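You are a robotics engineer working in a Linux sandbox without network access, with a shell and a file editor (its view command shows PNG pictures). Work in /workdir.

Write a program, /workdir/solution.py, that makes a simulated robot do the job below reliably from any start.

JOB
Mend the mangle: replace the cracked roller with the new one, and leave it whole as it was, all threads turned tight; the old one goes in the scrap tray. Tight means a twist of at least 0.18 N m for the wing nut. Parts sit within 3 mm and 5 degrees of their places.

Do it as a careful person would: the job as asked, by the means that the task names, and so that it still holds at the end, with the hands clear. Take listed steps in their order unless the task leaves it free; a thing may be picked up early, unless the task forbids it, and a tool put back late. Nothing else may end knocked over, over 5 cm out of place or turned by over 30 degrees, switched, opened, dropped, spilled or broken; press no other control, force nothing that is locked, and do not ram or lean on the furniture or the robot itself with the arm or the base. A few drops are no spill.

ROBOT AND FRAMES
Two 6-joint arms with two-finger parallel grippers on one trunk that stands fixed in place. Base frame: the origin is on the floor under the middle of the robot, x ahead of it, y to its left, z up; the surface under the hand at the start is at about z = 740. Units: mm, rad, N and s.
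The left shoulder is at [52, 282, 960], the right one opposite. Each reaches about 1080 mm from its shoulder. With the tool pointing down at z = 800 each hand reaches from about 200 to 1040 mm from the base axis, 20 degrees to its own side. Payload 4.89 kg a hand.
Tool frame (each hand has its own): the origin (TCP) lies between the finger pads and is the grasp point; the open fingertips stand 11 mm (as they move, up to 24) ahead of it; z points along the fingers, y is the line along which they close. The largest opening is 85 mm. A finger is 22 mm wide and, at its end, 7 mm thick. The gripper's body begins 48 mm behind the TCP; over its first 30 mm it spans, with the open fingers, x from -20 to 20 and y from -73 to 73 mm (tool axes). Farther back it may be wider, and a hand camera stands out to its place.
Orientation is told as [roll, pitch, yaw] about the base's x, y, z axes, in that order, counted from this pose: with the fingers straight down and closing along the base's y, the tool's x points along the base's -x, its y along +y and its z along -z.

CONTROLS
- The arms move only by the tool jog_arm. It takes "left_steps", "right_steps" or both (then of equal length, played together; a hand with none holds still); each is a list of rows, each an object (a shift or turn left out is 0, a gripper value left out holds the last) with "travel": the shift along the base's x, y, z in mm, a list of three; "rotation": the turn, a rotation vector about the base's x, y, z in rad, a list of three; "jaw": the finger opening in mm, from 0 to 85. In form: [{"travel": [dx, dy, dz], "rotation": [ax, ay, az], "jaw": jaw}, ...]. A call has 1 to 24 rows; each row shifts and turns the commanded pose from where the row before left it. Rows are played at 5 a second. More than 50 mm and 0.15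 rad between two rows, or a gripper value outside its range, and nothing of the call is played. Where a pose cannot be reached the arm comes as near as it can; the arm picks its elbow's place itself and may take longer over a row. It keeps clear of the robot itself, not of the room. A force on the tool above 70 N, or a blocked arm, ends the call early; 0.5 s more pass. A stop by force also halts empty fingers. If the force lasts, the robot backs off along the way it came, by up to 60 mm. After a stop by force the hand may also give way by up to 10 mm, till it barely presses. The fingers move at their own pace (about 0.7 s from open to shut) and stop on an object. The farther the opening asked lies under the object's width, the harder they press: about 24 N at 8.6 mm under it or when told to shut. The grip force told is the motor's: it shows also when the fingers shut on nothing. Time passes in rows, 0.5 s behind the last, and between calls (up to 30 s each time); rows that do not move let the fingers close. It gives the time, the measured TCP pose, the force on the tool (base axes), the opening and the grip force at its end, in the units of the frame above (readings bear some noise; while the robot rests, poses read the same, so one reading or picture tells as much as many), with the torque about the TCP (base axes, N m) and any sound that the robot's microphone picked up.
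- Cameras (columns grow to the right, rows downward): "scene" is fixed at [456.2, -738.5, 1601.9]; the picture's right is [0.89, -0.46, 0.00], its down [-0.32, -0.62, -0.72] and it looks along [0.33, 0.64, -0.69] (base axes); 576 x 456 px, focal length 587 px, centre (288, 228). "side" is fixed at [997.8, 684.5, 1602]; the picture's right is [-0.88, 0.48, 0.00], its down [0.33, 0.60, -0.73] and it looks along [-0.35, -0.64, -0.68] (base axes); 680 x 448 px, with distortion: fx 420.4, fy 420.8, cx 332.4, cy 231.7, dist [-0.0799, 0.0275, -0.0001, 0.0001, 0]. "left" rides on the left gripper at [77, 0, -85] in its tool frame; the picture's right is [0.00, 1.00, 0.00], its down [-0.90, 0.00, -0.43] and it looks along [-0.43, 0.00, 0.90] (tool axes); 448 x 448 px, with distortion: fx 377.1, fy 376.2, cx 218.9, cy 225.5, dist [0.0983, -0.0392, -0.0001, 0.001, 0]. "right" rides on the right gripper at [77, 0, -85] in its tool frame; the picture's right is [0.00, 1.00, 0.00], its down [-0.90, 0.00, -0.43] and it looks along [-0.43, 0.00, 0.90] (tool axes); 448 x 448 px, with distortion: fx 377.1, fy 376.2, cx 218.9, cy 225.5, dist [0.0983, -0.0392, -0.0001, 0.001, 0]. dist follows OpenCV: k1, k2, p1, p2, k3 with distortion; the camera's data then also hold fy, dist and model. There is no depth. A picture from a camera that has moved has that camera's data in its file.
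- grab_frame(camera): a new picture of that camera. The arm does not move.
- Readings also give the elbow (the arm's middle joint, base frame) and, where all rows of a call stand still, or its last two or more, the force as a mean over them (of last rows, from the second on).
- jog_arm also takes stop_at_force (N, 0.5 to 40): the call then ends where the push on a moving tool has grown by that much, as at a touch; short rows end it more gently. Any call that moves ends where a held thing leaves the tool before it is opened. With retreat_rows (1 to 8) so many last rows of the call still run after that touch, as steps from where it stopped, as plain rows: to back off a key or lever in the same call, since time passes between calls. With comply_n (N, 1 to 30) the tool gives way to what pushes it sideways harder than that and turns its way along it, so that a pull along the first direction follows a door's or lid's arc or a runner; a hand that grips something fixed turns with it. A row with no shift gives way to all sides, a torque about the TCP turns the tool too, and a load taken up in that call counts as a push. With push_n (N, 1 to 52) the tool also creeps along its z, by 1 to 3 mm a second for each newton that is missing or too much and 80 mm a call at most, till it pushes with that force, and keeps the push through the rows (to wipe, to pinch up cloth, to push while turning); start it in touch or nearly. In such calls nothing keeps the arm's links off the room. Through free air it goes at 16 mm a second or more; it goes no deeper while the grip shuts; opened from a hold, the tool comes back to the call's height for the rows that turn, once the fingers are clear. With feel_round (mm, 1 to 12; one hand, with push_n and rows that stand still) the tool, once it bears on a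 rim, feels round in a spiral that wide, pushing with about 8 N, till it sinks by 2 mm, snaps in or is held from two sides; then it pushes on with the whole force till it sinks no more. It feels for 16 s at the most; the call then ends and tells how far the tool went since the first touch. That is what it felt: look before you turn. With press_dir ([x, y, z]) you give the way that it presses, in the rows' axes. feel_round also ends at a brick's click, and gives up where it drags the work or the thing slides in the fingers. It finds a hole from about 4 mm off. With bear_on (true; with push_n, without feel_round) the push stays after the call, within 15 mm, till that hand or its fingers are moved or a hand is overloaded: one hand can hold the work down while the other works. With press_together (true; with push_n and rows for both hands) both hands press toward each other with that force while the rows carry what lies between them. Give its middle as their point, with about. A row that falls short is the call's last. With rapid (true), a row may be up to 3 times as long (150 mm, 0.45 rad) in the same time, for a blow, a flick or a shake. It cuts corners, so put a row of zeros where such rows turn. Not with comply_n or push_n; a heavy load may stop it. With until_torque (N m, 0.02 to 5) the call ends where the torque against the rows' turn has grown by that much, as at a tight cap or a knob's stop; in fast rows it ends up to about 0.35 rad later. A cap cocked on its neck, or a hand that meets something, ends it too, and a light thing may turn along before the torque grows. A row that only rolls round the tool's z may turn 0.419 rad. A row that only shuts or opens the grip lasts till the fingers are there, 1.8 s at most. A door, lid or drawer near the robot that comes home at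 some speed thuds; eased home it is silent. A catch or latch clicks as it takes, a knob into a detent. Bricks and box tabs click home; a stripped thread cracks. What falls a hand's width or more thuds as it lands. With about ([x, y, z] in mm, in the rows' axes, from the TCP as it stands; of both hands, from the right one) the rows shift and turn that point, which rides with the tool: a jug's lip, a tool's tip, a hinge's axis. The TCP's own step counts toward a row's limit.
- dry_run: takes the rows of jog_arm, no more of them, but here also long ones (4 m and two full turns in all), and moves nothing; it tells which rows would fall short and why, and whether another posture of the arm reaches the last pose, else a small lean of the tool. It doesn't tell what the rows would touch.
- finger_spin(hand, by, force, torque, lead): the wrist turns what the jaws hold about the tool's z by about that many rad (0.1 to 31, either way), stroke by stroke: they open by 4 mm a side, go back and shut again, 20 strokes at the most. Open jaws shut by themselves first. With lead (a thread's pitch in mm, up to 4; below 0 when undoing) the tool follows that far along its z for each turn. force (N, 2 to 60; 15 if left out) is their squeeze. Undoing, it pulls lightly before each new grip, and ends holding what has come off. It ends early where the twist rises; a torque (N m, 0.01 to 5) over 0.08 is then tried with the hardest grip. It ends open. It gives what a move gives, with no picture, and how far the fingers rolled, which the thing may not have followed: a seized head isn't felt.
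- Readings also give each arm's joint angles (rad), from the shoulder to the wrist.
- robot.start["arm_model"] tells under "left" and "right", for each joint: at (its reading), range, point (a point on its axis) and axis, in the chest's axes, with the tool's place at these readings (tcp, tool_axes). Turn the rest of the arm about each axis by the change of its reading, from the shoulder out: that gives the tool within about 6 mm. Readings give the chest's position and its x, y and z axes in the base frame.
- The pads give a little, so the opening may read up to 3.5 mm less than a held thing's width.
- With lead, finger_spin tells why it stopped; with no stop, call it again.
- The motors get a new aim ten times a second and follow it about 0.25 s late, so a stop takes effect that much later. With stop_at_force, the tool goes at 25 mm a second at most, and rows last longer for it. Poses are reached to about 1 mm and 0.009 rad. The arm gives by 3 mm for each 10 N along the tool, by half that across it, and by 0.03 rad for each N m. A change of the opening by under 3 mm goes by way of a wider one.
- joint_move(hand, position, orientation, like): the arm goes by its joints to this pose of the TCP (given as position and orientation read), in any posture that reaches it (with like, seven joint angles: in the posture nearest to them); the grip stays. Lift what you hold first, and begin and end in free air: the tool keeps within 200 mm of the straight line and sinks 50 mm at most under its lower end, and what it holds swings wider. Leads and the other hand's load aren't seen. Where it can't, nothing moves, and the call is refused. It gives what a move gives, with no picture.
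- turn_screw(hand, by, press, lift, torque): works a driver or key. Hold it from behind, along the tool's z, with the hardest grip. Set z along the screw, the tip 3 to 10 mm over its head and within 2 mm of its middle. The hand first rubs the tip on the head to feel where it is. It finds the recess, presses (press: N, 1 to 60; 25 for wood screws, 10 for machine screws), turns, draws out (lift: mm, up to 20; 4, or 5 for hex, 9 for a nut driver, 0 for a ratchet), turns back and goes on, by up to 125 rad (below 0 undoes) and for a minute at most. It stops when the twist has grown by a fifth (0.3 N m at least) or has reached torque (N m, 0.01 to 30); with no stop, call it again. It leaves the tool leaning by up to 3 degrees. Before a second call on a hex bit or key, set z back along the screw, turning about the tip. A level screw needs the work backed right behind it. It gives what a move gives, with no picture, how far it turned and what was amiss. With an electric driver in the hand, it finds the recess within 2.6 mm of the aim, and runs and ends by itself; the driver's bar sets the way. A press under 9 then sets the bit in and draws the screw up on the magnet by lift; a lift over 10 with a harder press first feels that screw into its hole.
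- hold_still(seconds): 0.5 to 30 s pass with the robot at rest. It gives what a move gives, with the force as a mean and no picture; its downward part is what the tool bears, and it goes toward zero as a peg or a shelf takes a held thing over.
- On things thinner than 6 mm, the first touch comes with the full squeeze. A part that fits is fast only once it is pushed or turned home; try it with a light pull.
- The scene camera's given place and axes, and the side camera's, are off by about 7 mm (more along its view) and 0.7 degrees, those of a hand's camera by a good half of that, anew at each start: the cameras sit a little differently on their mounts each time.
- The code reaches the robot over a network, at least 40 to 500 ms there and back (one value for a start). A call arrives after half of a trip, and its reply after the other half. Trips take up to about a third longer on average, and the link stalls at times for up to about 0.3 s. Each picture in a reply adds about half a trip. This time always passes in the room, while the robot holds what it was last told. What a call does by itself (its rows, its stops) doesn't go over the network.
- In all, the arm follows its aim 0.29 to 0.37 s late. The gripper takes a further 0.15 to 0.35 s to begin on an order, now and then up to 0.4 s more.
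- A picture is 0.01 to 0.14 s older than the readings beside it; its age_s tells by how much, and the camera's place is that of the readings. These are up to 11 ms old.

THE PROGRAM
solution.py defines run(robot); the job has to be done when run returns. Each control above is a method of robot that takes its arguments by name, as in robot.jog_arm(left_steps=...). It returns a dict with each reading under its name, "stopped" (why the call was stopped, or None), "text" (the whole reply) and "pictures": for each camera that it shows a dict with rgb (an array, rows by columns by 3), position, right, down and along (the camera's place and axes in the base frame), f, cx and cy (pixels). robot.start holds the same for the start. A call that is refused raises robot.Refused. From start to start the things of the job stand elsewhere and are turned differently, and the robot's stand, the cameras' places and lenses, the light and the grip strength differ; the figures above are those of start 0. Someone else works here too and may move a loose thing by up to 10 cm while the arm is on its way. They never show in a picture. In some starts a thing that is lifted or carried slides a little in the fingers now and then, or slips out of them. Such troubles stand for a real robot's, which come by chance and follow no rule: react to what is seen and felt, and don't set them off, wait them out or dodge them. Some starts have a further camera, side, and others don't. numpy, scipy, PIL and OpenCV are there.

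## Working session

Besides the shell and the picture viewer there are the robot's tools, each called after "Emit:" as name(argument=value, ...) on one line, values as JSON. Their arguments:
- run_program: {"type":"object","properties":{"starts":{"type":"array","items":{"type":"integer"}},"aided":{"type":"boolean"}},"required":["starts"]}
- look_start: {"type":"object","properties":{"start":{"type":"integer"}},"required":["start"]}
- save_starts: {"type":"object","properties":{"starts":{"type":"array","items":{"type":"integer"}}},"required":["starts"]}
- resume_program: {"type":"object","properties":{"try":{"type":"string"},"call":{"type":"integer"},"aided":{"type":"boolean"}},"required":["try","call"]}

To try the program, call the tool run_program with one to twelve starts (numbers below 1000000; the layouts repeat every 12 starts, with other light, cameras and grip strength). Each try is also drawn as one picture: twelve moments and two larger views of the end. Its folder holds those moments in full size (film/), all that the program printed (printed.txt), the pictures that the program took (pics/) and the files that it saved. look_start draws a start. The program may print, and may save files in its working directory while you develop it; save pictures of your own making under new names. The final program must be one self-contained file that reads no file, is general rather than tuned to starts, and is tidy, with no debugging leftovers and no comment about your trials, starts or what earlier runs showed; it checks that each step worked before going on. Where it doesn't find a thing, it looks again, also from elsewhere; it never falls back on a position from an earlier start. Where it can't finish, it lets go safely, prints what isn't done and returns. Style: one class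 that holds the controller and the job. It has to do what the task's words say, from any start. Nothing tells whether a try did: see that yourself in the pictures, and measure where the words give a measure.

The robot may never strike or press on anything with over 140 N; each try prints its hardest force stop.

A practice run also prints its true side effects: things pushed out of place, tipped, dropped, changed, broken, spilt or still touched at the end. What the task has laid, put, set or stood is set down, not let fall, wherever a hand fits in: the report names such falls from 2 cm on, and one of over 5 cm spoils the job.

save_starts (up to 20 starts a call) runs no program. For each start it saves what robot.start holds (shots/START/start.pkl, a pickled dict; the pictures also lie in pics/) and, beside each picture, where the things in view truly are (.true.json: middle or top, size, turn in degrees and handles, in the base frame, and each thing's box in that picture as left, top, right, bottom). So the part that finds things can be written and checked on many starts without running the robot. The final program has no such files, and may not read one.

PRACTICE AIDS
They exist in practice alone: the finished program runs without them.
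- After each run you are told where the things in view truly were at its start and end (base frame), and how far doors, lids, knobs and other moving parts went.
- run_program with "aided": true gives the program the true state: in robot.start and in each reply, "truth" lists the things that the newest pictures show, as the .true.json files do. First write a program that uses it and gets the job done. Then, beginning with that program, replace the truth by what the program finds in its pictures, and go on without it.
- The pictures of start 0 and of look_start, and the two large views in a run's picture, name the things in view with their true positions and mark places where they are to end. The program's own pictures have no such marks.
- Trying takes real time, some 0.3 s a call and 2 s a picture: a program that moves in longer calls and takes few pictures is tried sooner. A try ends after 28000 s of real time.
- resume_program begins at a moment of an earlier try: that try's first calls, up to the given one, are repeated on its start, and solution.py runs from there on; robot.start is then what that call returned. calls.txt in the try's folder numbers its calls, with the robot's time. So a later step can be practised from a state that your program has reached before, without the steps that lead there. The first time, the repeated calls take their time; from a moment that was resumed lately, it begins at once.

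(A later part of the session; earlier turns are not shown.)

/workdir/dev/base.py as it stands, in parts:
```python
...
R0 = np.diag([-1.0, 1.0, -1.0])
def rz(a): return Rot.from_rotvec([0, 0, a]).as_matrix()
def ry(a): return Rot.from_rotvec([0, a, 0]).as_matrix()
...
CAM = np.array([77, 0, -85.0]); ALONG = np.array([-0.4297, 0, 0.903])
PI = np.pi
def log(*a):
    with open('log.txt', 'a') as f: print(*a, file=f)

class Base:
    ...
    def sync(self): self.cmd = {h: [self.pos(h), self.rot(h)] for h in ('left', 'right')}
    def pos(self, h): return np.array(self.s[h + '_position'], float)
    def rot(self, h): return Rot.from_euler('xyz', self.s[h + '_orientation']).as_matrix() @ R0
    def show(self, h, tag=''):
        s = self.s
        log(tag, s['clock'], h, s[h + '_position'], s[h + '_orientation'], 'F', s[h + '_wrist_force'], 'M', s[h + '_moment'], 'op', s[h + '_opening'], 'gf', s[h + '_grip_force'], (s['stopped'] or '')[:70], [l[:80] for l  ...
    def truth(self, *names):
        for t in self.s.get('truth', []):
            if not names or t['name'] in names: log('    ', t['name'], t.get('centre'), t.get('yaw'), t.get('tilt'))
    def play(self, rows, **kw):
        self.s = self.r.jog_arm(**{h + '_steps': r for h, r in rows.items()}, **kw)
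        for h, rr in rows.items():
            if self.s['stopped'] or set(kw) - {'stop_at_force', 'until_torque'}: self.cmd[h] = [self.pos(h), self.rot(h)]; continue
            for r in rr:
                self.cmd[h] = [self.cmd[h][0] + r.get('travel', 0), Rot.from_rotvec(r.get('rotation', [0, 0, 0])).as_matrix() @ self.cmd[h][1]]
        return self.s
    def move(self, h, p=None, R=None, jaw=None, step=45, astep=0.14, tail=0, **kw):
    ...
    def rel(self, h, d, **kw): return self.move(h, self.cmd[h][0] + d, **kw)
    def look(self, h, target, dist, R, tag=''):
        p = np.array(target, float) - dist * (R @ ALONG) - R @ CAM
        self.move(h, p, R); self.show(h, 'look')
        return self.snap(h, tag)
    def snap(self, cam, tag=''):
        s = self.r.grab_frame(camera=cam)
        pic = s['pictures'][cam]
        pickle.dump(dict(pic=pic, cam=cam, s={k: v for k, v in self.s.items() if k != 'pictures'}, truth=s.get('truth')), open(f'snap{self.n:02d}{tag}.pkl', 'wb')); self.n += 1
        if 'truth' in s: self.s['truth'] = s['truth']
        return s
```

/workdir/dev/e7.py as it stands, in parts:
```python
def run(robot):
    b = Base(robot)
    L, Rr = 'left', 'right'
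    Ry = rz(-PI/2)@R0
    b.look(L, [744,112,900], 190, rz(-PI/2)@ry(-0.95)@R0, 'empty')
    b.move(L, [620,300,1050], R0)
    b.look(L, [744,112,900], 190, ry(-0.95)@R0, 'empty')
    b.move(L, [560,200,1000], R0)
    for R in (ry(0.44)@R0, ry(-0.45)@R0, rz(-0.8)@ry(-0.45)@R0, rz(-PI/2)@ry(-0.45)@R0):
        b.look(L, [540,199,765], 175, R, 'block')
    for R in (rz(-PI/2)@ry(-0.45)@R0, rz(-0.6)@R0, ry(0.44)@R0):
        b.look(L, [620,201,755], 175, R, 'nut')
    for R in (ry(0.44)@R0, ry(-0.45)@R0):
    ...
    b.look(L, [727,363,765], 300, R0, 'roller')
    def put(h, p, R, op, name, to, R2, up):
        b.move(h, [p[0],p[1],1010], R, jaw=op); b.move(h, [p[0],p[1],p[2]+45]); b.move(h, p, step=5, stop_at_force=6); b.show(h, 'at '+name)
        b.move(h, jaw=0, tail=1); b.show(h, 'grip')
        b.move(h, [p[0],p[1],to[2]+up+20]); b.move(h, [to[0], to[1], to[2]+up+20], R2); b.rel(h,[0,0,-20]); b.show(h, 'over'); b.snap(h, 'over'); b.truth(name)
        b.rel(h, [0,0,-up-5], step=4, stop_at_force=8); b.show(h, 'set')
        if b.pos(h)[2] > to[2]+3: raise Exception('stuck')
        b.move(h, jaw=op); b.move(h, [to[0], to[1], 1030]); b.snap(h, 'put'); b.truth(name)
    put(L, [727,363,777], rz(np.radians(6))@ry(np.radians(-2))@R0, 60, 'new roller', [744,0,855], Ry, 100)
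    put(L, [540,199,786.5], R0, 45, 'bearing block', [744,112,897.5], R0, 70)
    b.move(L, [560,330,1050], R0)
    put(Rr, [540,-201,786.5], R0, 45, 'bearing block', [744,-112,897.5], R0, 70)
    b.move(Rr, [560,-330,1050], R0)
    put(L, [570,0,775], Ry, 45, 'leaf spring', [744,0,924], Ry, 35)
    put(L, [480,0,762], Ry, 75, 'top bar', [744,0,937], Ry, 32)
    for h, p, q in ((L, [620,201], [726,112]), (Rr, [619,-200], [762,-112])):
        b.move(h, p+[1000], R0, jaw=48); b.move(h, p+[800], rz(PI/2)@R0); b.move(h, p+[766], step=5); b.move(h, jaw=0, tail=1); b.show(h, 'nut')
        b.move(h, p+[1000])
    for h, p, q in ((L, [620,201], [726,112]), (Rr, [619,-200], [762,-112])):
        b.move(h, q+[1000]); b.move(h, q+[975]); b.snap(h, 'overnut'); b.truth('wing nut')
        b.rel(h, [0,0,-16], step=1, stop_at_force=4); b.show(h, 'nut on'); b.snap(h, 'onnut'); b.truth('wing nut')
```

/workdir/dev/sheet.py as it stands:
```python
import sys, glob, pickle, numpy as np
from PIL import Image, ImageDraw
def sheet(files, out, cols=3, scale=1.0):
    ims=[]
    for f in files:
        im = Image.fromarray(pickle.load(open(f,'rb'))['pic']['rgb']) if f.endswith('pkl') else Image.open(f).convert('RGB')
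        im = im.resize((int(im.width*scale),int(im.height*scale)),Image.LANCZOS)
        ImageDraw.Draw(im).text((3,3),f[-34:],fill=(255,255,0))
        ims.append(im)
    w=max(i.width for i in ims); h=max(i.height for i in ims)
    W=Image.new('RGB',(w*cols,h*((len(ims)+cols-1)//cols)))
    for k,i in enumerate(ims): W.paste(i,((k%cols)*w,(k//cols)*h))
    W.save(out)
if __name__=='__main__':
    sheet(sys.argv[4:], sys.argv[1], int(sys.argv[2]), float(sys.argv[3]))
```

View /workdir/tmp/a.png

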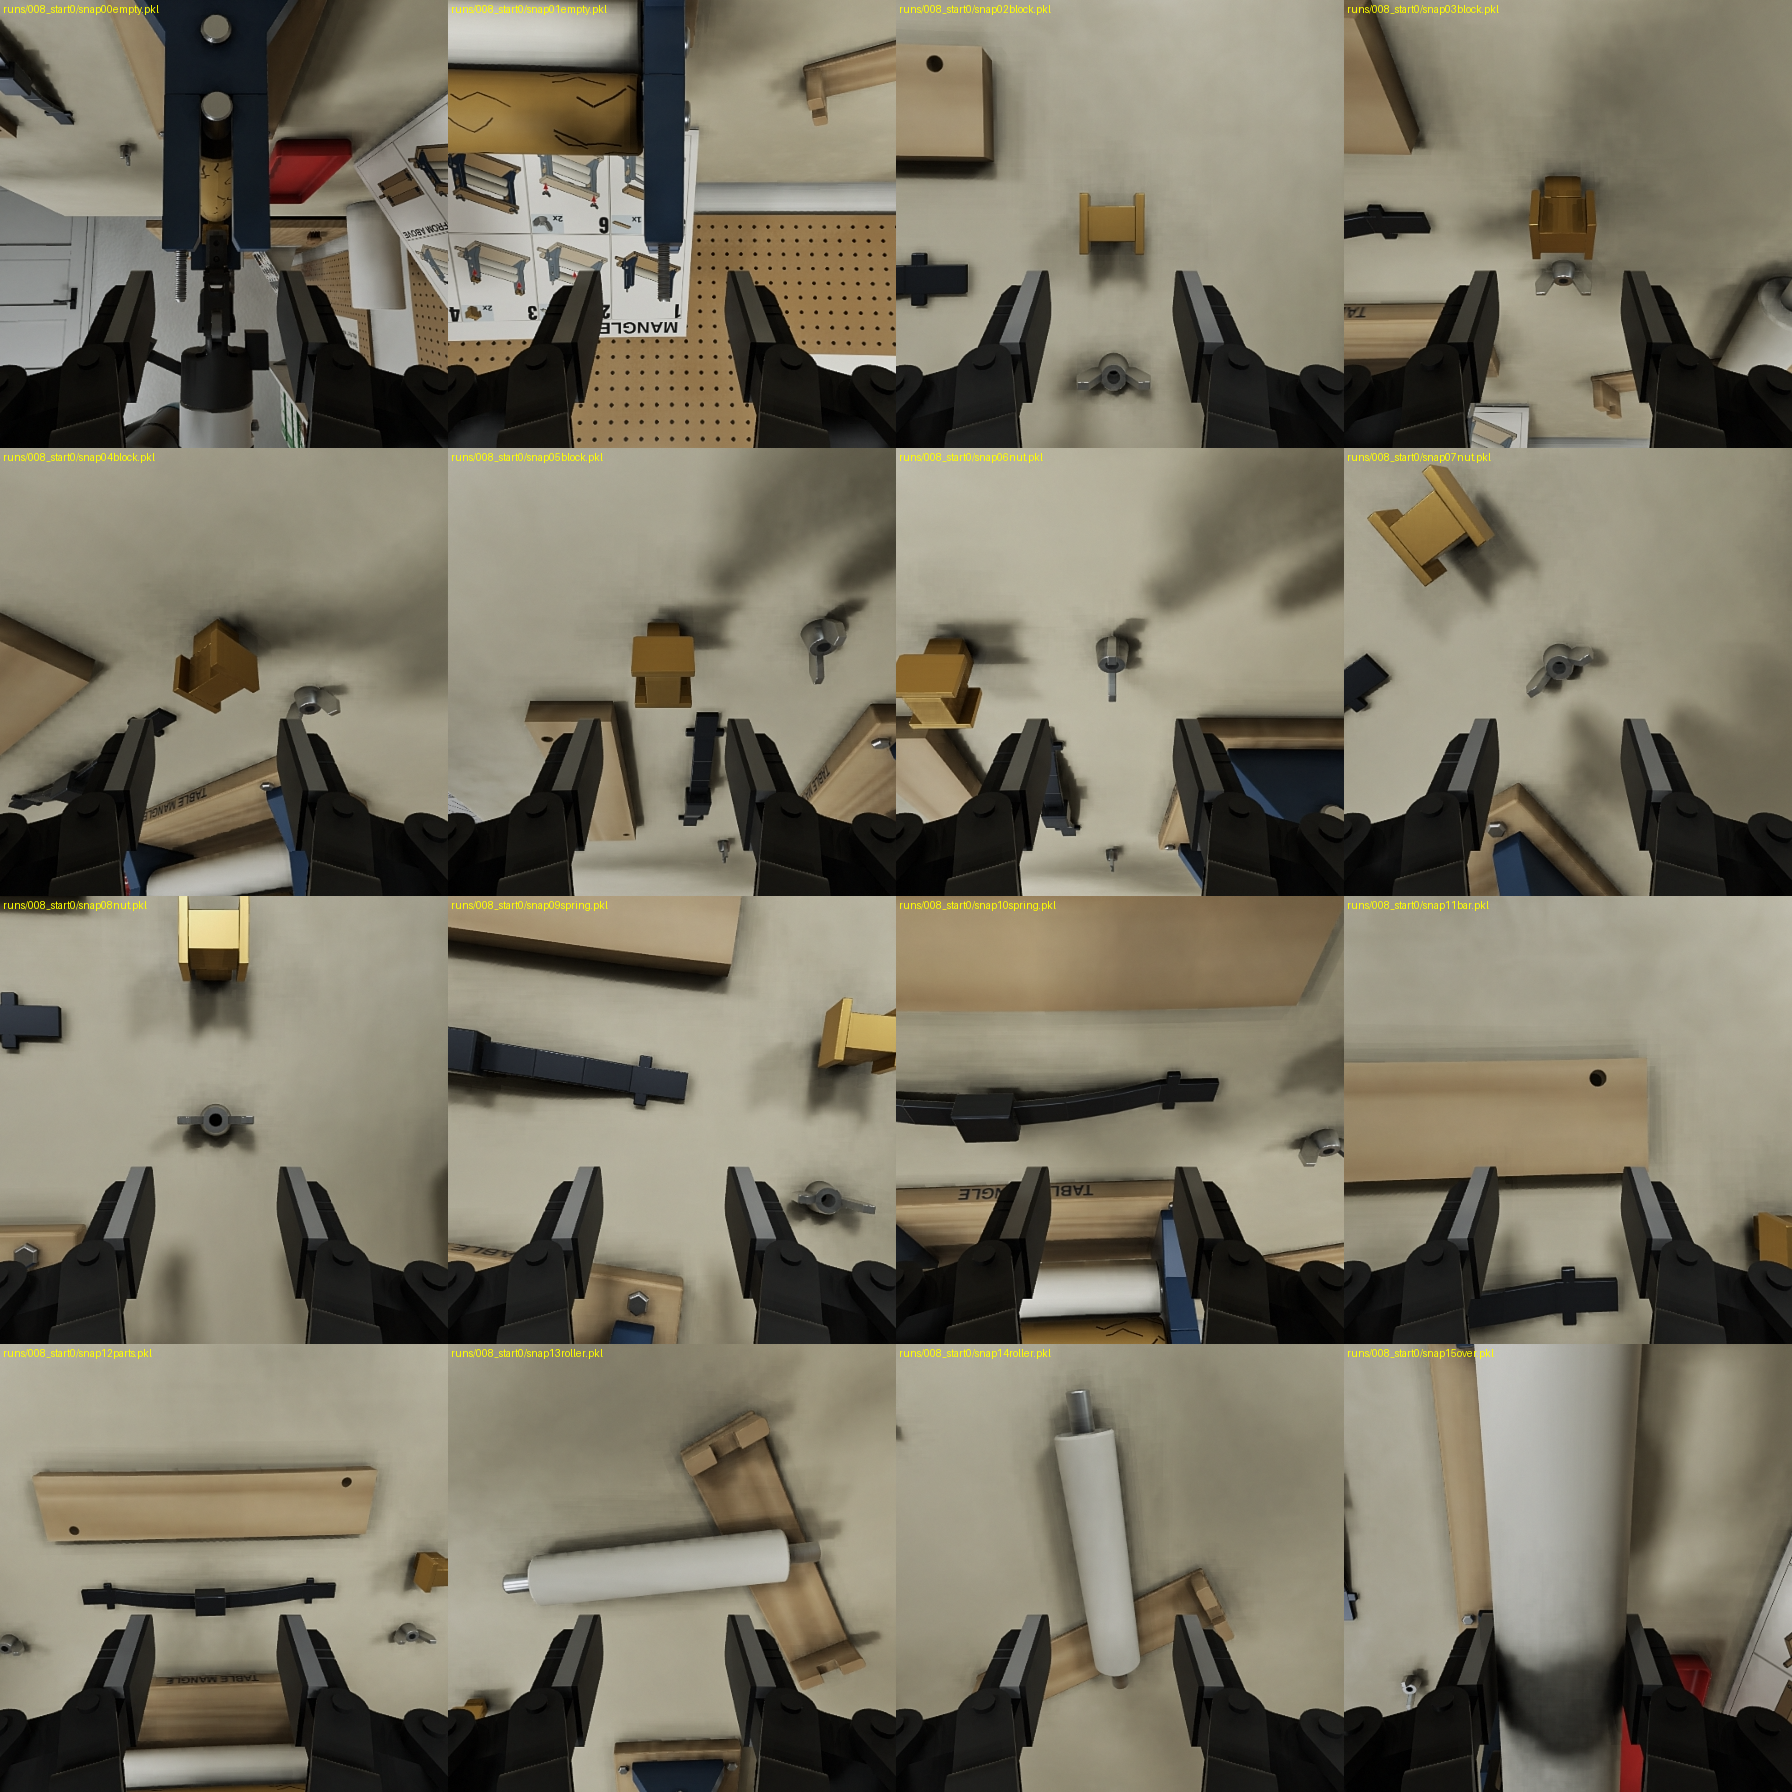

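```bash
cd /workdir
python3 - <<'EOF'
s=open('dev/e7.py').read()
a=s.index("    b.look(L, [744,112,900]"); e=s.index("    def put(")
open('dev/e7.py','w').write(s[:a]+"    b.move(L, [700,300,1050], R0)\n"+s[e:])
EOF
cat dev/base.py dev/e7.py > solution.py
```

```text
(no output)
```

Emit:
resume_program(try="007_start0", call=134, aided=true)

```text
start 0: the program crashed; ended at 373 s after 36 calls; force stops 0; side effects: none; picture: runs/009_start0/film.png
truly, at the start (base frame, mm): new roller middle [727.0, 363.0, 765.0], turned 6.0 degrees; bearing block middle [744.0, 112.0, 870.0], turned -90.0 degrees; bearing block middle [744.0, -112.0, 870.0], turned -90.0 degrees; leaf spring middle [744.0, 0.0, 902.0], turned -90.0 degrees; top bar middle [744.0, 0.0, 923.0], turned -90.0 degrees; wing nut middle [726.0, 112.0, 942.0], turned -90.0 degrees; wing nut middle [762.0, -112.0, 942.0], turned -90.0 degrees; cracked roller middle [744.0, 0.0, 843.0], turned -90.0 degrees; scrap top [874.0, -310.0, 744.0], turned -90.0 degrees
truly, at the end (base frame, mm): new roller middle [744.0, 1.0, 843.0], turned -90.0 degrees; bearing block middle [744.0, 112.0, 870.0], turned -90.0 degrees; bearing block middle [473.0, -232.0, 759.0], turned -14.0 degrees; leaf spring middle [570.0, 0.0, 753.0], turned -90.0 degrees; top bar middle [480.0, 0.0, 748.0], turned -90.0 degrees; wing nut middle [620.0, 201.0, 751.0], turned -90.0 degrees; wing nut middle [619.0, -200.0, 751.0], turned -88.0 degrees; cracked roller middle [876.0, -310.0, 765.0], turned -90.0 degrees; scrap top [874.0, -310.0, 744.0], turned -90.0 degrees; mangle crank middle [744.0, -9.0, 798.0], turned to 0.0 degrees (shut 0.0, open 360.0); scrap tray middle [874.0, -310.0, 752.0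], turned -90.0 degrees; leaflet middle [1067.0, -61.0, 873.0], turned -94.0 degrees; roller rest middle [829.0, 356.0, 757.0], turned -62.0 degrees
truly, parts that move: mangle crank turns from 0 (shut) to 360 (open) degrees: 0 at the start, 0 to 0 on the way, 0 at the end
Traceback (most recent call last):
  File "solution.py", line 75, in run
    put(Rr, [540,-201,786.5], R0, 45, 'bearing block', [744,-112,897.5], R0, 70)
    ~~~^^^^^^^^^^^^^^^^^^^^^^^^^^^^^^^^^^^^^^^^^^^^^^^^^^^^^^^^^^^^^^^^^^^^^^^^^
  File "solution.py", line 70, in put
    if b.pos(h)[2] > to[2]+3: raise Exception('stuck')
                              ^^^^^^^^^^^^^^^^^^^^^^^^
Exception: stuck
```

```bash
cd /workdir; grep -v '^look' runs/009*/log.txt | cut -c1-130; tail -1 runs/009*/calls.txt
```

```text
at new roller 309.2 left [727.2, 363.3, 777.8] [-0.002, -0.031, 0.105] F [-0.6, 0.2, 0.1] M [0.01, -0.01, 0.01] op 59.7 gf 0.0  []
grip 311.8 left [727.1, 363.2, 777.8] [-0.002, -0.031, 0.105] F [-0.4, 0.1, 0.0] M [-0.02, 0.0, -0.02] op 42.1 gf 23.3  []
over 318.1 left [744.5, 0.7, 954.7] [0.002, -0.002, -1.567] F [-0.6, -0.5, -4.4] M [-0.01, 0.01, 0.0] op 42.1 gf 23.2  []
     new roller [744.0, 1.0, 942.0] -89.0 0
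set 325.9 left [744.1, 0.9, 855.8] [0.005, 0.007, -1.568] F [-0.2, 0.7, -2.2] M [-0.19, -0.02, -0.03] op 41.5 gf 23.4 stopped in r
     new roller [744.0, 1.0, 843.0] -90.0 1
at bearing block 337.7 left [540.0, 199.3, 786.3] [-0.002, -0.007, -0.005] F [0.4, 0.1, 0.3] M [0.02, 0.02, -0.03] op 45.3 gf 0.1 
grip 340.1 left [540.0, 199.3, 786.4] [-0.002, -0.007, -0.003] F [0.0, 0.0, 0.6] M [0.01, -0.05, 0.0] op 29.4 gf 23.6  []
over 345.0 left [744.1, 111.9, 967.4] [-0.002, -0.007, -0.003] F [0.4, -1.0, -1.2] M [0.0, -0.01, -0.03] op 29.2 gf 23.8  []
     bearing block [744.0, 112.0, 940.0] -90.0 0
     bearing block [540.0, -201.0, 759.0] -90.0 0
set 350.1 left [744.3, 112.3, 896.9] [-0.001, -0.011, -0.003] F [-0.5, 0.0, 5.7] M [0.01, 0.07, -0.02] op 29.2 gf 23.5  []
     bearing block [744.0, 112.0, 870.0] -90.0 1
     bearing block [540.0, -201.0, 759.0] -90.0 0
at bearing block 362.6 right [540.0, -200.8, 786.6] [0.0, 0.0, 0.002] F [-0.8, -0.2, 0.5] M [-0.02, 0.0, -0.02] op 45.2 gf 0.1  []
grip 364.5 right [540.0, -200.8, 786.7] [0.0, -0.002, 0.002] F [0.1, 0.4, 0.0] M [-0.03, -0.04, 0.05] op 29.4 gf 23.6  []
over 370.0 right [744.0, -112.2, 968.0] [0.0, -0.002, 0.002] F [-0.5, -0.2, -0.5] M [0.02, 0.04, 0.02] op 0.0 gf 19.4  []
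     bearing block [744.0, 112.0, 870.0] -90.0 1
     bearing block [473.0, -232.0, 759.0] -14.0 180
set 373.2 right [743.9, -112.1, 938.1] [0.0, -0.002, 0.002] F [-0.6, -0.8, 0.4] M [0.01, -0.02, -0.01] op 0.0 gf 19.3 stopped in r
170 373.2 s jog_arm
```

```bash
cd /workdir; tail -12 runs/009*/calls.txt | tr '\n' ';'; cat > dev/e8.py <<'EOF'

def run(robot):
    b = Base(robot)
    L, Rr = 'left', 'right'
    print(b.s['text'])
    b.snap(Rr); b.truth('bearing block')
EOF
cat dev/base.py dev/e8.py > solution.py
```

```text
159 353.8 s jog_arm;160 354.0 s grab_frame;161 356.5 s jog_arm;162 358.2 s jog_arm;163 359.9 s jog_arm;164 362.6 s jog_arm;165 364.5 s jog_arm;166 366.9 s jog_arm;167 368.8 s jog_arm;168 370.0 s jog_arm;169 370.2 s grab_frame;170 373.2 s jog_arm;
```

Emit:
resume_program(try="009_start0", call=166, aided=true)

```text
start 0: the program ran to its end; ended at 367 s after 1 calls; force stops 0; side effects: mg block1 is still touched; picture: runs/010_start0/film.png
truly, at the start (base frame, mm): new roller middle [727.0, 363.0, 765.0], turned 6.0 degrees; bearing block middle [744.0, 112.0, 870.0], turned -90.0 degrees; bearing block middle [744.0, -112.0, 870.0], turned -90.0 degrees; leaf spring middle [744.0, 0.0, 902.0], turned -90.0 degrees; top bar middle [744.0, 0.0, 923.0], turned -90.0 degrees; wing nut middle [726.0, 112.0, 942.0], turned -90.0 degrees; wing nut middle [762.0, -112.0, 942.0], turned -90.0 degrees; cracked roller middle [744.0, 0.0, 843.0], turned -90.0 degrees; scrap top [874.0, -310.0, 744.0], turned -90.0 degrees
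truly, at the end (base frame, mm): new roller middle [744.0, 1.0, 843.0], turned -90.0 degrees; bearing block middle [744.0, 112.0, 870.0], turned -90.0 degrees; bearing block middle [540.0, -201.0, 960.0], turned -90.0 degrees; leaf spring middle [570.0, 0.0, 753.0], turned -90.0 degrees; top bar middle [480.0, 0.0, 748.0], turned -90.0 degrees; wing nut middle [620.0, 201.0, 751.0], turned -90.0 degrees; wing nut middle [619.0, -200.0, 751.0], turned -88.0 degrees; cracked roller middle [876.0, -310.0, 765.0], turned -90.0 degrees; scrap top [874.0, -310.0, 744.0], turned -90.0 degrees; mangle crank middle [744.0, -9.0, 798.0], turned to 0.0 degrees (shut 0.0, open 360.0); roller rest middle [829.0, 356.0, 757.0], turned -62.0 degrees; scrap tray middle [874.0, -310.0, 752.0], turned -90.0 degrees
truly, parts that move: mangle crank turns from 0 (shut) to 360 (open) degrees: 0 at the start, 0 to 0 on the way, 0 at the end
clock: 366.4
left_position: [558.9, 328.9, 1051.3]
left_orientation: [-0.002, -0.007, -0.005]
left_wrist_force: [0.5, 0.3, -1.2]
left_moment: [-0.04, -0.02, 0.01]
left_opening: 44.7
left_grip_force: 0.0
left_joint angles: [-0.087, 0.014, 0.0, 1.794, 1.817, 1.569, -0.093]
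left_elbow: [66.3, 415.3, 1386.4]
right_position: [539.7, -201.1, 987.1]
right_orientation: [0.0, -0.002, 0.002]
right_wrist_force: [-0.2, -0.3, -0.8]
right_moment: [0.01, 0.03, 0.01]
right_opening: 29.3
right_grip_force: 23.8
right_joint angles: [0.171, 0.115, 0.0, 1.855, 1.972, 1.571, 0.171]
right_elbow: [105.4, -403.6, 1382.4]
right joints allow a turn about the tool's z of: [2.793, -3.142]
chest position: [-0.1, -0.0, 960.0]
chest axes: [[1.0, 0.0, 0.0], [0.0, 1.0, 0.0], [0.0, 0.0, 1.0]]
```

Emit:
resume_program(try="009_start0", call=167, aided=true)

```text
start 0: the program ran to its end; ended at 369 s after 1 calls; force stops 0; side effects: mg block1 is still touched; picture: runs/011_start0/film.png
truly, at the start (base frame, mm): new roller middle [727.0, 363.0, 765.0], turned 6.0 degrees; bearing block middle [744.0, 112.0, 870.0], turned -90.0 degrees; bearing block middle [744.0, -112.0, 870.0], turned -90.0 degrees; leaf spring middle [744.0, 0.0, 902.0], turned -90.0 degrees; top bar middle [744.0, 0.0, 923.0], turned -90.0 degrees; wing nut middle [726.0, 112.0, 942.0], turned -90.0 degrees; wing nut middle [762.0, -112.0, 942.0], turned -90.0 degrees; cracked roller middle [744.0, 0.0, 843.0], turned -90.0 degrees; scrap top [874.0, -310.0, 744.0], turned -90.0 degrees
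truly, at the end (base frame, mm): new roller middle [744.0, 1.0, 843.0], turned -90.0 degrees; bearing block middle [744.0, 112.0, 870.0], turned -90.0 degrees; bearing block middle [745.0, -113.0, 959.0], turned -90.0 degrees; leaf spring middle [570.0, 0.0, 753.0], turned -90.0 degrees; top bar middle [480.0, 0.0, 748.0], turned -90.0 degrees; wing nut middle [620.0, 201.0, 751.0], turned -90.0 degrees; wing nut middle [619.0, -200.0, 751.0], turned -88.0 degrees; cracked roller middle [876.0, -310.0, 765.0], turned -90.0 degrees; scrap top [874.0, -310.0, 744.0], turned -90.0 degrees; mangle crank middle [744.0, -9.0, 798.0], turned to 0.0 degrees (shut 0.0, open 360.0); scrap tray middle [874.0, -310.0, 752.0], turned -90.0 degrees; leaflet middle [1067.0, -61.0, 873.0], turned -94.0 degrees; roller rest middle [829.0, 356.0, 757.0], turned -62.0 degrees
truly, parts that move: mangle crank turns from 0 (shut) to 360 (open) degrees: 0 at the start, 0 to 0 on the way, 0 at the end
clock: 368.4
left_position: [559.0, 329.1, 1051.3]
left_orientation: [0.0, -0.009, -0.003]
left_wrist_force: [0.5, 0.4, -1.2]
left_moment: [-0.05, -0.02, 0.01]
left_opening: 44.7
left_grip_force: 0.0
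left_joint angles: [-0.087, 0.014, 0.0, 1.794, 1.817, 1.569, -0.093]
left_elbow: [66.3, 415.3, 1386.4]
right_position: [744.4, -112.8, 987.1]
right_orientation: [0.0, 0.0, 0.002]
right_wrist_force: [-0.2, -0.2, -0.9]
right_moment: [0.0, 0.03, 0.01]
right_opening: 29.3
right_grip_force: 23.8
right_joint angles: [0.243, 0.637, 0.0, 1.119, 1.756, 1.571, 0.241]
right_elbow: [302.4, -350.6, 1302.4]
right joints allow a turn about the tool's z of: [2.793, -3.316]
chest position: [0.0, -0.0, 960.0]
chest axes: [[1.0, 0.0001, 0.0], [-0.0001, 1.0, 0.0], [0.0, 0.0, 1.0]]
```

```bash
cd /workdir; cat > dev/e8.py <<'EOF'

def run(robot):
    b = Base(robot)
    L, Rr = 'left', 'right'
    print([l for l in b.s['text'].split('\n') if not l.startswith(('left','chest'))])
    b.snap('scene'); b.truth('bearing block')
EOF
cat dev/base.py dev/e8.py > solution.py
```

```text
(no output)
```

Emit:
resume_program(try="009_start0", call=168, aided=true)

```text
start 0: the program ran to its end; ended at 370 s after 1 calls; force stops 0; side effects: mg block1 is still touched; picture: runs/012_start0/film.png
truly, at the start (base frame, mm): new roller middle [727.0, 363.0, 765.0], turned 6.0 degrees; bearing block middle [744.0, 112.0, 870.0], turned -90.0 degrees; bearing block middle [744.0, -112.0, 870.0], turned -90.0 degrees; leaf spring middle [744.0, 0.0, 902.0], turned -90.0 degrees; top bar middle [744.0, 0.0, 923.0], turned -90.0 degrees; wing nut middle [726.0, 112.0, 942.0], turned -90.0 degrees; wing nut middle [762.0, -112.0, 942.0], turned -90.0 degrees; cracked roller middle [744.0, 0.0, 843.0], turned -90.0 degrees; scrap top [874.0, -310.0, 744.0], turned -90.0 degrees
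truly, at the end (base frame, mm): new roller middle [744.0, 1.0, 843.0], turned -90.0 degrees; bearing block middle [744.0, 112.0, 870.0], turned -90.0 degrees; bearing block middle [744.0, -112.0, 940.0], turned -90.0 degrees; leaf spring middle [570.0, 0.0, 753.0], turned -90.0 degrees; top bar middle [480.0, 0.0, 748.0], turned -90.0 degrees; wing nut middle [620.0, 201.0, 751.0], turned -90.0 degrees; wing nut middle [619.0, -200.0, 751.0], turned -88.0 degrees; cracked roller middle [876.0, -310.0, 765.0], turned -90.0 degrees; scrap top [874.0, -310.0, 744.0], turned -90.0 degrees; mangle crank middle [744.0, -9.0, 798.0], turned to 0.0 degrees (shut 0.0, open 360.0); scrap tray middle [874.0, -310.0, 752.0], turned -90.0 degrees; leaflet middle [1067.0, -61.0, 873.0], turned -94.0 degrees; roller rest middle [829.0, 356.0, 757.0], turned -62.0 degrees
truly, parts that move: mangle crank turns from 0 (shut) to 360 (open) degrees: 0 at the start, 0 to 0 on the way, 0 at the end
['clock: 369.5', 'right_position: [743.9, -112.3, 967.5]', 'right_orientation: [0.0, -0.002, 0.002]', 'right_wrist_force: [-0.2, -0.2, -0.9]', 'right_moment: [0.0, 0.03, 0.01]', 'right_opening: 29.3', 'right_grip_force: 23.8', 'right_joint angles: [0.243, 0.646, 0.0, 1.155, 1.803, 1.571, 0.243]', 'right_elbow: [305.4, -350.6, 1299.4]', "right joints allow a turn about the tool's z of: [2.793, -3.316]"]
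```

```bash
cd /workdir
python3 - <<'EOF'
s=open('dev/e7.py').read()
s=s.replace("    b.move(L, [700,300,1050], R0)\n","")
a=s.index("    put(L, [727"); e=s.index("    b.move(Rr, [560,-330")
s=s[:a]+"""    b.rel(Rr,[0,0,-75], step=4, stop_at_force=8); b.show(Rr,'set'); b.move(Rr,jaw=45); b.move(Rr,[744,-112,1030])
"""+s[e:]
s+="""
    for i in range(10):
        rows = ([dict(travel=[0,0,-2]), dict(jaw=48)] + [dict(rotation=[0,0,PI/8])]*8 + [dict(jaw=0)]) if i else [dict(travel=[0,0,-1.5])]
        rows += [dict(rotation=[0,0,-PI/8], travel=[0,0,-0.5/8])]*8 + [dict(travel=[0,0,2 if i else 3.5]), {}, {}, {}]
        b.play({L: rows, Rr: rows}); b.show(L, f'{i}'); b.show(Rr, f'{i}')
        if i in (0,1,9): b.snap(L); b.truth('wing nut')
    for h in (L, Rr):
        b.rel(h,[0,0,-2])
        for i in range(5):
            b.play({h: [dict(jaw=48)] + [dict(rotation=[0,0,PI/8])]*8 + [dict(jaw=0)]})
            b.play({h: [dict(rotation=[0,0,-PI/24], travel=[0,0,-0.5/24])]*24}, until_torque=0.25); b.show(h, 'tight?'); log(b.s['stopped'])
            if b.s['stopped']: break
        b.play({h: [{}]*3}); b.show(h,'hold'); b.snap(h); b.truth('wing nut')
        for k in range(4):
            b.play({h: [dict(rotation=[0,0,-0.04])]+[{}]*3}); b.show(h,'more')
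        b.snap(h); b.truth('wing nut')
        b.move(h, jaw=48)
"""
open('dev/e9.py','w').write(s)
EOF
cat dev/base.py dev/e9.py > solution.py
```

```text
(no output)
```

Emit:
resume_program(try="009_start0", call=168, aided=true)

```text
start 0: the program ran to its end; ended at 623 s after 93 calls; force stops 0; side effects: none; picture: runs/013_start0/film.png
truly, at the start (base frame, mm): new roller middle [727.0, 363.0, 765.0], turned 6.0 degrees; bearing block middle [744.0, 112.0, 870.0], turned -90.0 degrees; bearing block middle [744.0, -112.0, 870.0], turned -90.0 degrees; leaf spring middle [744.0, 0.0, 902.0], turned -90.0 degrees; top bar middle [744.0, 0.0, 923.0], turned -90.0 degrees; wing nut middle [726.0, 112.0, 942.0], turned -90.0 degrees; wing nut middle [762.0, -112.0, 942.0], turned -90.0 degrees; cracked roller middle [744.0, 0.0, 843.0], turned -90.0 degrees; scrap top [874.0, -310.0, 744.0], turned -90.0 degrees
truly, at the end (base frame, mm): new roller middle [744.0, 1.0, 843.0], turned -90.0 degrees; bearing block middle [744.0, 112.0, 870.0], turned -90.0 degrees; bearing block middle [745.0, -113.0, 870.0], turned -90.0 degrees; leaf spring middle [583.0, 0.0, 753.0], turned -90.0 degrees; top bar middle [743.0, 0.0, 923.0], turned -90.0 degrees; wing nut middle [726.0, 112.0, 942.0], turned -118.0 degrees; wing nut middle [762.0, -112.0, 942.0], turned 63.0 degrees; cracked roller middle [876.0, -310.0, 765.0], turned -90.0 degrees; scrap top [874.0, -310.0, 744.0], turned -90.0 degrees; mangle crank middle [744.0, -9.0, 798.0], turned to 0.0 degrees (shut 0.0, open 360.0); scrap tray middle [874.0, -310.0, 752.0], turned -90.0 degrees; leaflet middle [1067.0, -61.0, 873.0], turned -94.0 degrees; roller rest middle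 [829.0, 356.0, 757.0], turned -62.0 degrees
truly, parts that move: mangle crank turns from 0 (shut) to 360 (open) degrees: 0 at the start, 0 to 0 on the way, 0 at the end
```

```bash
cd /workdir; grep -v '^look' runs/013*/log.txt | grep -v -E '^(at|grip|[2-7] )' | cut -c1-150; tail -1 runs/013*/calls.txt
```

```text
set 374.5 right [744.3, -112.8, 897.5] [0.0, -0.002, 0.002] F [-0.7, 0.7, -0.1] M [0.01, 0.01, 0.02] op 29.3 gf 23.5 stopped in row 19 (right hand): t
over 395.4 left [743.6, 0.6, 958.0] [0.003, -0.005, -1.567] F [-0.3, -0.2, -0.6] M [0.0, 0.01, -0.02] op 0.0 gf 17.0  []
     leaf spring [583.0, 0.0, 753.0] -90.0 0
set 398.7 left [744.6, 0.1, 918.5] [0.003, -0.005, -1.567] F [0.3, -1.2, -0.2] M [0.02, -0.01, -0.03] op 0.0 gf 17.0  []
     leaf spring [583.0, 0.0, 753.0] -90.0 0
over 417.1 left [743.8, 0.3, 968.7] [0.005, -0.002, -1.567] F [-0.4, -0.4, -1.2] M [0.0, 0.0, 0.03] op 54.0 gf 24.1  []
     top bar [744.0, 0.0, 955.0] -90.0 0
set 420.5 left [744.3, 0.2, 937.2] [0.005, -0.002, -1.567] F [0.6, -0.5, -1.1] M [-0.05, -0.01, -0.02] op 54.0 gf 23.3 stopped in row 10 (left hand): 
     top bar [744.0, 0.0, 923.0] -90.0 0
nut 435.1 left [619.9, 201.5, 765.3] [0.0, 0.004, 1.565] F [-0.5, -0.7, -0.4] M [-0.03, 0.01, -0.01] op 15.9 gf 23.8  []
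nut 446.6 right [618.3, -199.2, 765.3] [0.005, 0.005, 1.564] F [0.0, -0.6, 0.2] M [-0.04, -0.01, 0.01] op 16.2 gf 23.2  []
     wing nut [728.0, 111.0, 961.0] -90.0 0
     wing nut [617.0, -201.0, 984.0] -87.0 1
nut on 455.3 left [726.1, 112.8, 963.2] [0.0, 0.004, 1.565] F [-0.8, 0.3, -0.5] M [0.02, 0.03, 0.0] op 15.9 gf 23.9 stopped in row 13 (left hand): the
     wing nut [726.0, 112.0, 948.0] -90.0 0
     wing nut [617.0, -201.0, 984.0] -87.0 1
     wing nut [726.0, 112.0, 948.0] -90.0 0
     wing nut [760.0, -112.0, 959.0] -87.0 1
nut on 462.0 right [761.4, -112.0, 965.6] [0.001, 0.004, 1.564] F [1.0, 0.2, -0.3] M [0.01, -0.06, 0.02] op 16.2 gf 23.9 stopped in row 11 (right hand
     wing nut [726.0, 112.0, 948.0] -90.0 0
     wing nut [761.0, -112.0, 951.0] -87.0 0
0 466.0 left [726.0, 111.1, 962.8] [-0.002, -0.003, -1.572] F [1.8, -5.4, -4.2] M [-0.14, -0.05, 0.03] op 15.9 gf 24.2  []
0 466.0 right [760.7, -112.2, 966.6] [0.0, 0.009, -1.578] F [-0.1, 0.8, -0.2] M [-0.04, -0.01, -0.03] op 16.2 gf 24.0  []
     wing nut [726.0, 112.0, 948.0] 91.0 0
     wing nut [761.0, -112.0, 952.0] 92.0 1
1 473.5 left [726.1, 110.8, 961.7] [-0.003, -0.002, -1.585] F [1.3, -5.3, -4.6] M [-0.1, -0.01, 0.03] op 15.9 gf 23.6  []
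1 473.5 right [762.0, -111.7, 964.6] [0.004, 0.004, -1.585] F [6.0, 2.3, -1.8] M [0.0, -0.13, 0.05] op 15.3 gf 23.7  []
     wing nut [726.0, 112.0, 947.0] -89.0 0
     wing nut [762.0, -112.0, 948.0] -87.0 0
8 523.9 left [726.1, 110.7, 956.5] [-0.002, 0.002, -1.578] F [1.1, -5.2, -4.4] M [-0.14, 0.01, 0.05] op 16.2 gf 23.7  []
8 523.9 right [761.8, -111.7, 959.4] [0.005, 0.003, -1.581] F [5.9, 2.0, 0.6] M [0.08, -0.1, 0.01] op 16.0 gf 23.1  []
9 530.8 left [726.1, 111.1, 955.7] [-0.002, -0.003, -1.579] F [-0.6, -5.9, -1.8] M [-0.12, 0.01, 0.02] op 16.9 gf 23.9  []
9 530.8 right [761.9, -110.9, 958.9] [0.009, 0.009, -1.58] F [3.6, 5.0, -3.3] M [0.09, -0.09, 0.05] op 14.8 gf 24.2  []
     wing nut [726.0, 112.0, 943.0] -88.0 0
     wing nut [762.0, -112.0, 944.0] -69.0 0
tight? 543.4 left [725.9, 111.0, 955.9] [0.002, -0.002, -1.578] F [1.1, -5.6, 1.9] M [-0.14, 0.09, 0.07] op 16.6 gf 23.8  []
None
tight? 554.0 left [726.0, 111.3, 955.6] [0.005, 0.002, -1.576] F [1.2, -4.1, 2.3] M [-0.11, -0.01, 0.02] op 16.6 gf 23.7  []
None
tight? 561.4 left [726.8, 113.1, 956.5] [-0.007, 0.004, 0.766] F [1.0, -0.2, 1.5] M [-0.02, 0.0, -0.14] op 15.4 gf 23.9 stopped in row 7 (left hand): 
stopped in row 7 (left hand): the torque grew by the amount asked; the commanded pose is now the measured one
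hold 562.9 left [726.8, 113.1, 956.5] [-0.007, 0.003, 0.771] F [0.7, 0.1, 0.5] M [0.03, -0.06, -0.02] op 15.4 gf 23.6  []
     wing nut [726.0, 112.0, 942.0] -113.0 0
     wing nut [762.0, -112.0, 944.0] -69.0 0
more 565.0 left [726.7, 113.0, 956.6] [-0.007, 0.003, 0.74] F [-0.9, -0.4, -0.4] M [-0.07, -0.03, 0.14] op 15.4 gf 24.1  []
more 566.7 left [726.6, 112.9, 956.6] [-0.01, 0.003, 0.7] F [-1.6, -0.2, 0.3] M [0.02, -0.12, 0.13] op 15.4 gf 24.3  []
more 568.4 left [726.5, 112.9, 956.6] [-0.012, 0.004, 0.66] F [0.0, 0.0, 1.2] M [-0.1, 0.0, 0.25] op 15.5 gf 23.9  []
more 570.1 left [726.6, 112.9, 956.6] [-0.007, 0.007, 0.623] F [-1.3, 0.1, -0.2] M [0.02, -0.11, 0.23] op 15.5 gf 23.7  []
     wing nut [726.0, 112.0, 942.0] -118.0 0
     wing nut [762.0, -112.0, 944.0] -69.0 0
tight? 583.4 right [761.8, -113.1, 957.3] [0.007, 0.002, -1.578] F [-1.1, -6.4, 1.4] M [-0.09, 0.01, 0.01] op 15.4 gf 23.9  []
None
tight? 594.0 right [761.7, -113.3, 956.7] [0.011, 0.003, -1.579] F [0.5, -5.4, -0.3] M [-0.21, 0.07, 0.03] op 15.4 gf 23.8  []
None
tight? 604.6 right [761.7, -112.9, 957.3] [0.009, 0.002, -1.576] F [-1.4, -6.5, 1.5] M [-0.13, 0.1, 0.01] op 14.7 gf 23.7  []
None
tight? 612.2 right [762.7, -111.6, 956.9] [0.003, 0.007, 0.794] F [2.0, 0.2, 0.1] M [0.02, -0.06, -0.08] op 14.7 gf 24.4 stopped in row 7 (right hand)
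stopped in row 7 (right hand): the torque grew by the amount asked; the commanded pose is now the measured one
hold 613.8 right [762.7, -111.6, 956.9] [0.004, 0.007, 0.799] F [0.6, 0.6, 0.1] M [0.02, 0.0, -0.04] op 14.7 gf 23.2  []
     wing nut [726.0, 112.0, 942.0] -118.0 0
     wing nut [762.0, -112.0, 942.0] 69.0 0
more 615.9 right [762.5, -111.7, 957.0] [0.002, 0.007, 0.768] F [-0.3, 0.1, 0.2] M [-0.01, 0.0, 0.11] op 15.3 gf 24.3  []
more 617.6 right [762.4, -111.7, 957.0] [0.0, 0.007, 0.728] F [-1.2, -1.0, -0.4] M [-0.09, -0.08, 0.19] op 15.3 gf 24.0  []
more 619.3 right [762.4, -111.7, 957.0] [-0.003, 0.007, 0.689] F [-1.0, -0.4, 0.4] M [-0.05, -0.05, 0.16] op 15.3 gf 23.6  []
more 621.0 right [762.4, -111.8, 957.0] [0.002, 0.01, 0.651] F [-0.9, 0.6, 0.0] M [-0.15, -0.04, 0.23] op 15.3 gf 24.0  []
     wing nut [726.0, 112.0, 942.0] -118.0 0
     wing nut [762.0, -112.0, 942.0] 64.0 0
261 622.9 s jog_arm
```

```bash
cd /workdir
ls runs/013*/*.pkl | tr '\n' ' '; R=runs/013_start0; python3 dev/sheet.py tmp/a.png 4 1.0 $R/snap0[4-7]*.pkl
cat > dev/e10.py <<'EOF'

def run(robot):
    b = Base(robot)
    L, Rr = 'left', 'right'
    Ry = rz(-PI/2)@R0
    T = lambda name: [t for t in b.s['truth'] if t['name']==name]
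    M = np.array(T('top bar')[0]['centre']); M[2]=0
    nr = T('new roller')[0]
    play0 = b.play
    def play(rows, **kw):
        play0(rows, **kw)
        s=b.s
        extra=[l for l in s['text'].split('\n') if not l.startswith(('left','right','chest','clock','stopped'))]
        if extra or (s['stopped'] and 'as much as' not in s['stopped']):
            log('EVENT', s['clock'], s['stopped'], extra, {h:(s[h+'_position'], s[h+'_opening'], np.round(rows[h][0].get('travel',0),1), len(rows[h])) for h in rows})
        return s
    b.play = play
    stud = {L: M+[-18,112,0], Rr: M+[18,-112,0]}
    home = {L: M+[-200,330,1050], Rr: M+[-200,-330,1050]}
    b.move(L, home[L], R0); b.move(Rr, home[Rr], R0)
    for h, sg in ((L,1),(Rr,-1)):
        for tgt, d, R in ((M+[0,sg*20,900],330,R0), (M+[0,sg*40,880],300,ry(-0.65)@R0), (M+[0,sg*100,900],230,rz(-sg*0.9)@ry(-0.3)@R0)):
            b.move(h, np.array(tgt)-d*(R@ALONG)-R@CAM, R, tail=1); b.snap(h,'cal')
        b.move(h, stud[h]+[0,0,1020], rz(-sg*PI/2)@R0, tail=1); b.snap(h,'cal')
        b.move(h, None, R0); b.move(h, None, rz(sg*PI/2)@R0, tail=1); b.snap(h,'cal')
        b.move(h, home[h], R0)
    for h in (L,Rr): b.move(h, stud[h]+[0,0,1010], Ry, jaw=48)
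    for h in (L,Rr): b.move(h, stud[h]+[0,0,956.5], step=20)
    for i in range(16):
        rows = ([dict(travel=[0,0,-2.5]), dict(jaw=48)] + [dict(rotation=[0,0,-PI/8])]*8) if i else []
        rows += [dict(jaw=0)] + [dict(rotation=[0,0,PI/8], travel=[0,0,0.5/8])]*8 + [dict(travel=[0,0,2.5]), {}, {}, {}]
        b.play({L: rows, Rr: rows}); b.show(L, f'{i}'); b.show(Rr, f'{i}')
        if i>=11 and max(b.s['left_wrist_force'][2], b.s['right_wrist_force'][2]) > -1.5: break
    def near(name, p):
        c=T(name)
        return min(c, key=lambda t: np.linalg.norm(np.array(t['centre'])-p)) if c else None
    def inhand(h, name, tag):
        b.snap(h, tag); t=near(name, b.pos(h))
        if b.s[h+'_opening']<5:
            b.snap('scene','lost'); log('LOST', name, tag, [(t['centre'],t['yaw'],t['tilt']) for t in T(name)]); return False
        if t: log('INHAND', name, tag, np.round(b.rot(h).T@(np.array(t['centre'])-b.pos(h)),1), t['yaw'], t['tilt'], b.s[h+'_opening'])
        return True
    def carry(h, name, up, to, op, down, R2=None):
        ok = inhand(h, name, 'grip')
        b.rel(h, [0,0,up], step=12); ok = ok and b.s[h+'_opening']>5
        if ok: b.move(h, [to[0],to[1],b.cmd[h][0][2]], R2, step=30)
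        if ok and b.s[h+'_opening']>5: b.move(h, np.array(to)+[0,0,down], step=30, tail=1)
        ok = inhand(h, name, 'over')
        if ok:
            b.rel(h, [0,0,-down-8], step=4, stop_at_force=7); b.show(h,'set '+name+f' dz={b.pos(h)[2]-to[2]:.1f}')
        b.move(h, jaw=op); b.move(h, [*b.pos(h)[:2], 1030]); b.sync()
        return ok
    def at(h, p, R, op):
        b.move(h, [p[0],p[1],1020], R, jaw=op); b.move(h, [p[0],p[1],p[2]+45]); b.move(h, p, step=5, stop_at_force=6); b.move(h, jaw=0, tail=1)
    park = {('wing nut',L): M+[-130,190,0], ('wing nut',Rr): M+[-130,-190,0], ('top bar',L): M+[-220,0,0], ('leaf spring',L): M+[-140,0,0], ('bearing block',L): M+[-210,200,0], ('bearing block',Rr): M+[-210,-200,0]}
    for h in (L,Rr): b.rel(h,[0,0,12], step=4)
    for h in (L,Rr):
        carry(h, 'wing nut', 25, park['wing nut',h]+[0,0,767], 48, 12); b.move(h, home[h], R0)
    for h, name, p, R, op, up, z in ((L,'top bar',M+[0,0,936],Ry,75,40,761), (L,'leaf spring',M+[0,0,924],Ry,45,65,775), (L,'bearing block',M+[0,112,897],R0,45,100,786), (Rr,'bearing block',M+[0,-112,897],R0,45,100,786)):
        at(h,p,R,op); carry(h,name,up,park[name,h]+[0,0,z],op,12); b.move(h,home[h],R0)
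    lean = ry(-0.25)
    at(Rr, M+[0,0,843]+lean@[0,0,10], lean@rz(PI/2)@R0, 56); carry(Rr,'cracked roller',125,M+[130,-310,765]+lean@[0,0,10],54,15); b.move(Rr,home[Rr],R0)
    park['new roller',L]=np.array(nr['centre'])*[1,1,0]
    for h, name, to, R2, op, dz, down in ((L,'new roller',M+[0,0,855],Ry,60,12,100),(L,'bearing block',M+[0,112,897],R0,45,27,70),(Rr,'bearing block',M+[0,-112,897],R0,45,27,70),(L,'leaf spring',M+[0,0,924],Ry,45,22,35),(L,'top bar',M+[0,0,937],Ry,75,14,32),(L,'wing nut',stud[L]+[0,0,963],Ry,48,15,12),(Rr,'wing nut',stud[Rr]+[0,0,963],Ry,48,15,12)):
        p=park[name,h]+[0,0,755]
        for k in range(3):
            d = 330 if name not in ('wing nut','bearing block') else 240
            b.move(h, [*(p-d*(R0@ALONG)-R0@CAM)[:2],1020], R0, jaw=85); b.move(h, p-d*(R0@ALONG)-R0@CAM, tail=1); b.snap(h,'find')
            t=near(name,p)
            if t is None: b.snap('scene','find'); t=near(name,p)
            if t is None or (t['tilt']>20 and 'roller' not in name) or t['centre'][2]>775: log('GIVEUP', name, t); break
            c=np.array(t['centre']); 
            if np.linalg.norm((c-p)[:2])>5: log('MOVED', name, c-p)
            yaw=np.radians(t['yaw'])+(PI/2 if 'block' in name else 0)
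            mid=0 if 'block' in name else -PI/2+0.3
            yaw=(yaw-mid+PI/2)%PI-PI/2+mid
            R=rz(yaw)@R0
            b.move(h,[c[0],c[1],1000],R,jaw=op); b.move(h,c+[0,0,dz+70],tail=1); b.snap(h,'near')
            t=near(name,c); c2=np.array(t['centre']) if t else c+100
            if np.linalg.norm(c2-c)>3: log('MOVED2', name, c2-c); p=c2 if t else c; b.move(h,[c[0],c[1],1020]); continue
            b.move(h,c+[0,0,dz+25]); b.move(h,c+[0,0,dz],step=5,stop_at_force=6); b.move(h,jaw=0,tail=1)
            if carry(h,name,max(to[2]+down+15,950+dz+22)-c[2]-dz,to,op,down,R2): break
        b.move(h,home[h],R0,jaw=85)
        R=ry(-0.5)@R0
        b.move(L, M+[0,40,880]-300*(R@ALONG)-R@CAM, R, tail=1); b.snap(L,'check'); b.move(L,home[L],R0)
EOF
cat dev/base.py dev/e10.py > solution.py
```

```text
runs/013_start0/snap00over.pkl runs/013_start0/snap01put.pkl runs/013_start0/snap02over.pkl runs/013_start0/snap03put.pkl runs/013_start0/snap04overnut.pkl runs/013_start0/snap05onnut.pkl runs/013_start0/snap06overnut.pkl runs/013_start0/snap07onnut.pkl runs/013_start0/snap08.pkl runs/013_start0/snap09.pkl runs/013_start0/snap10.pkl runs/013_start0/snap11.pkl runs/013_start0/snap12.pkl runs/013_start0/snap13.pkl runs/013_start0/snap14.pkl 
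```

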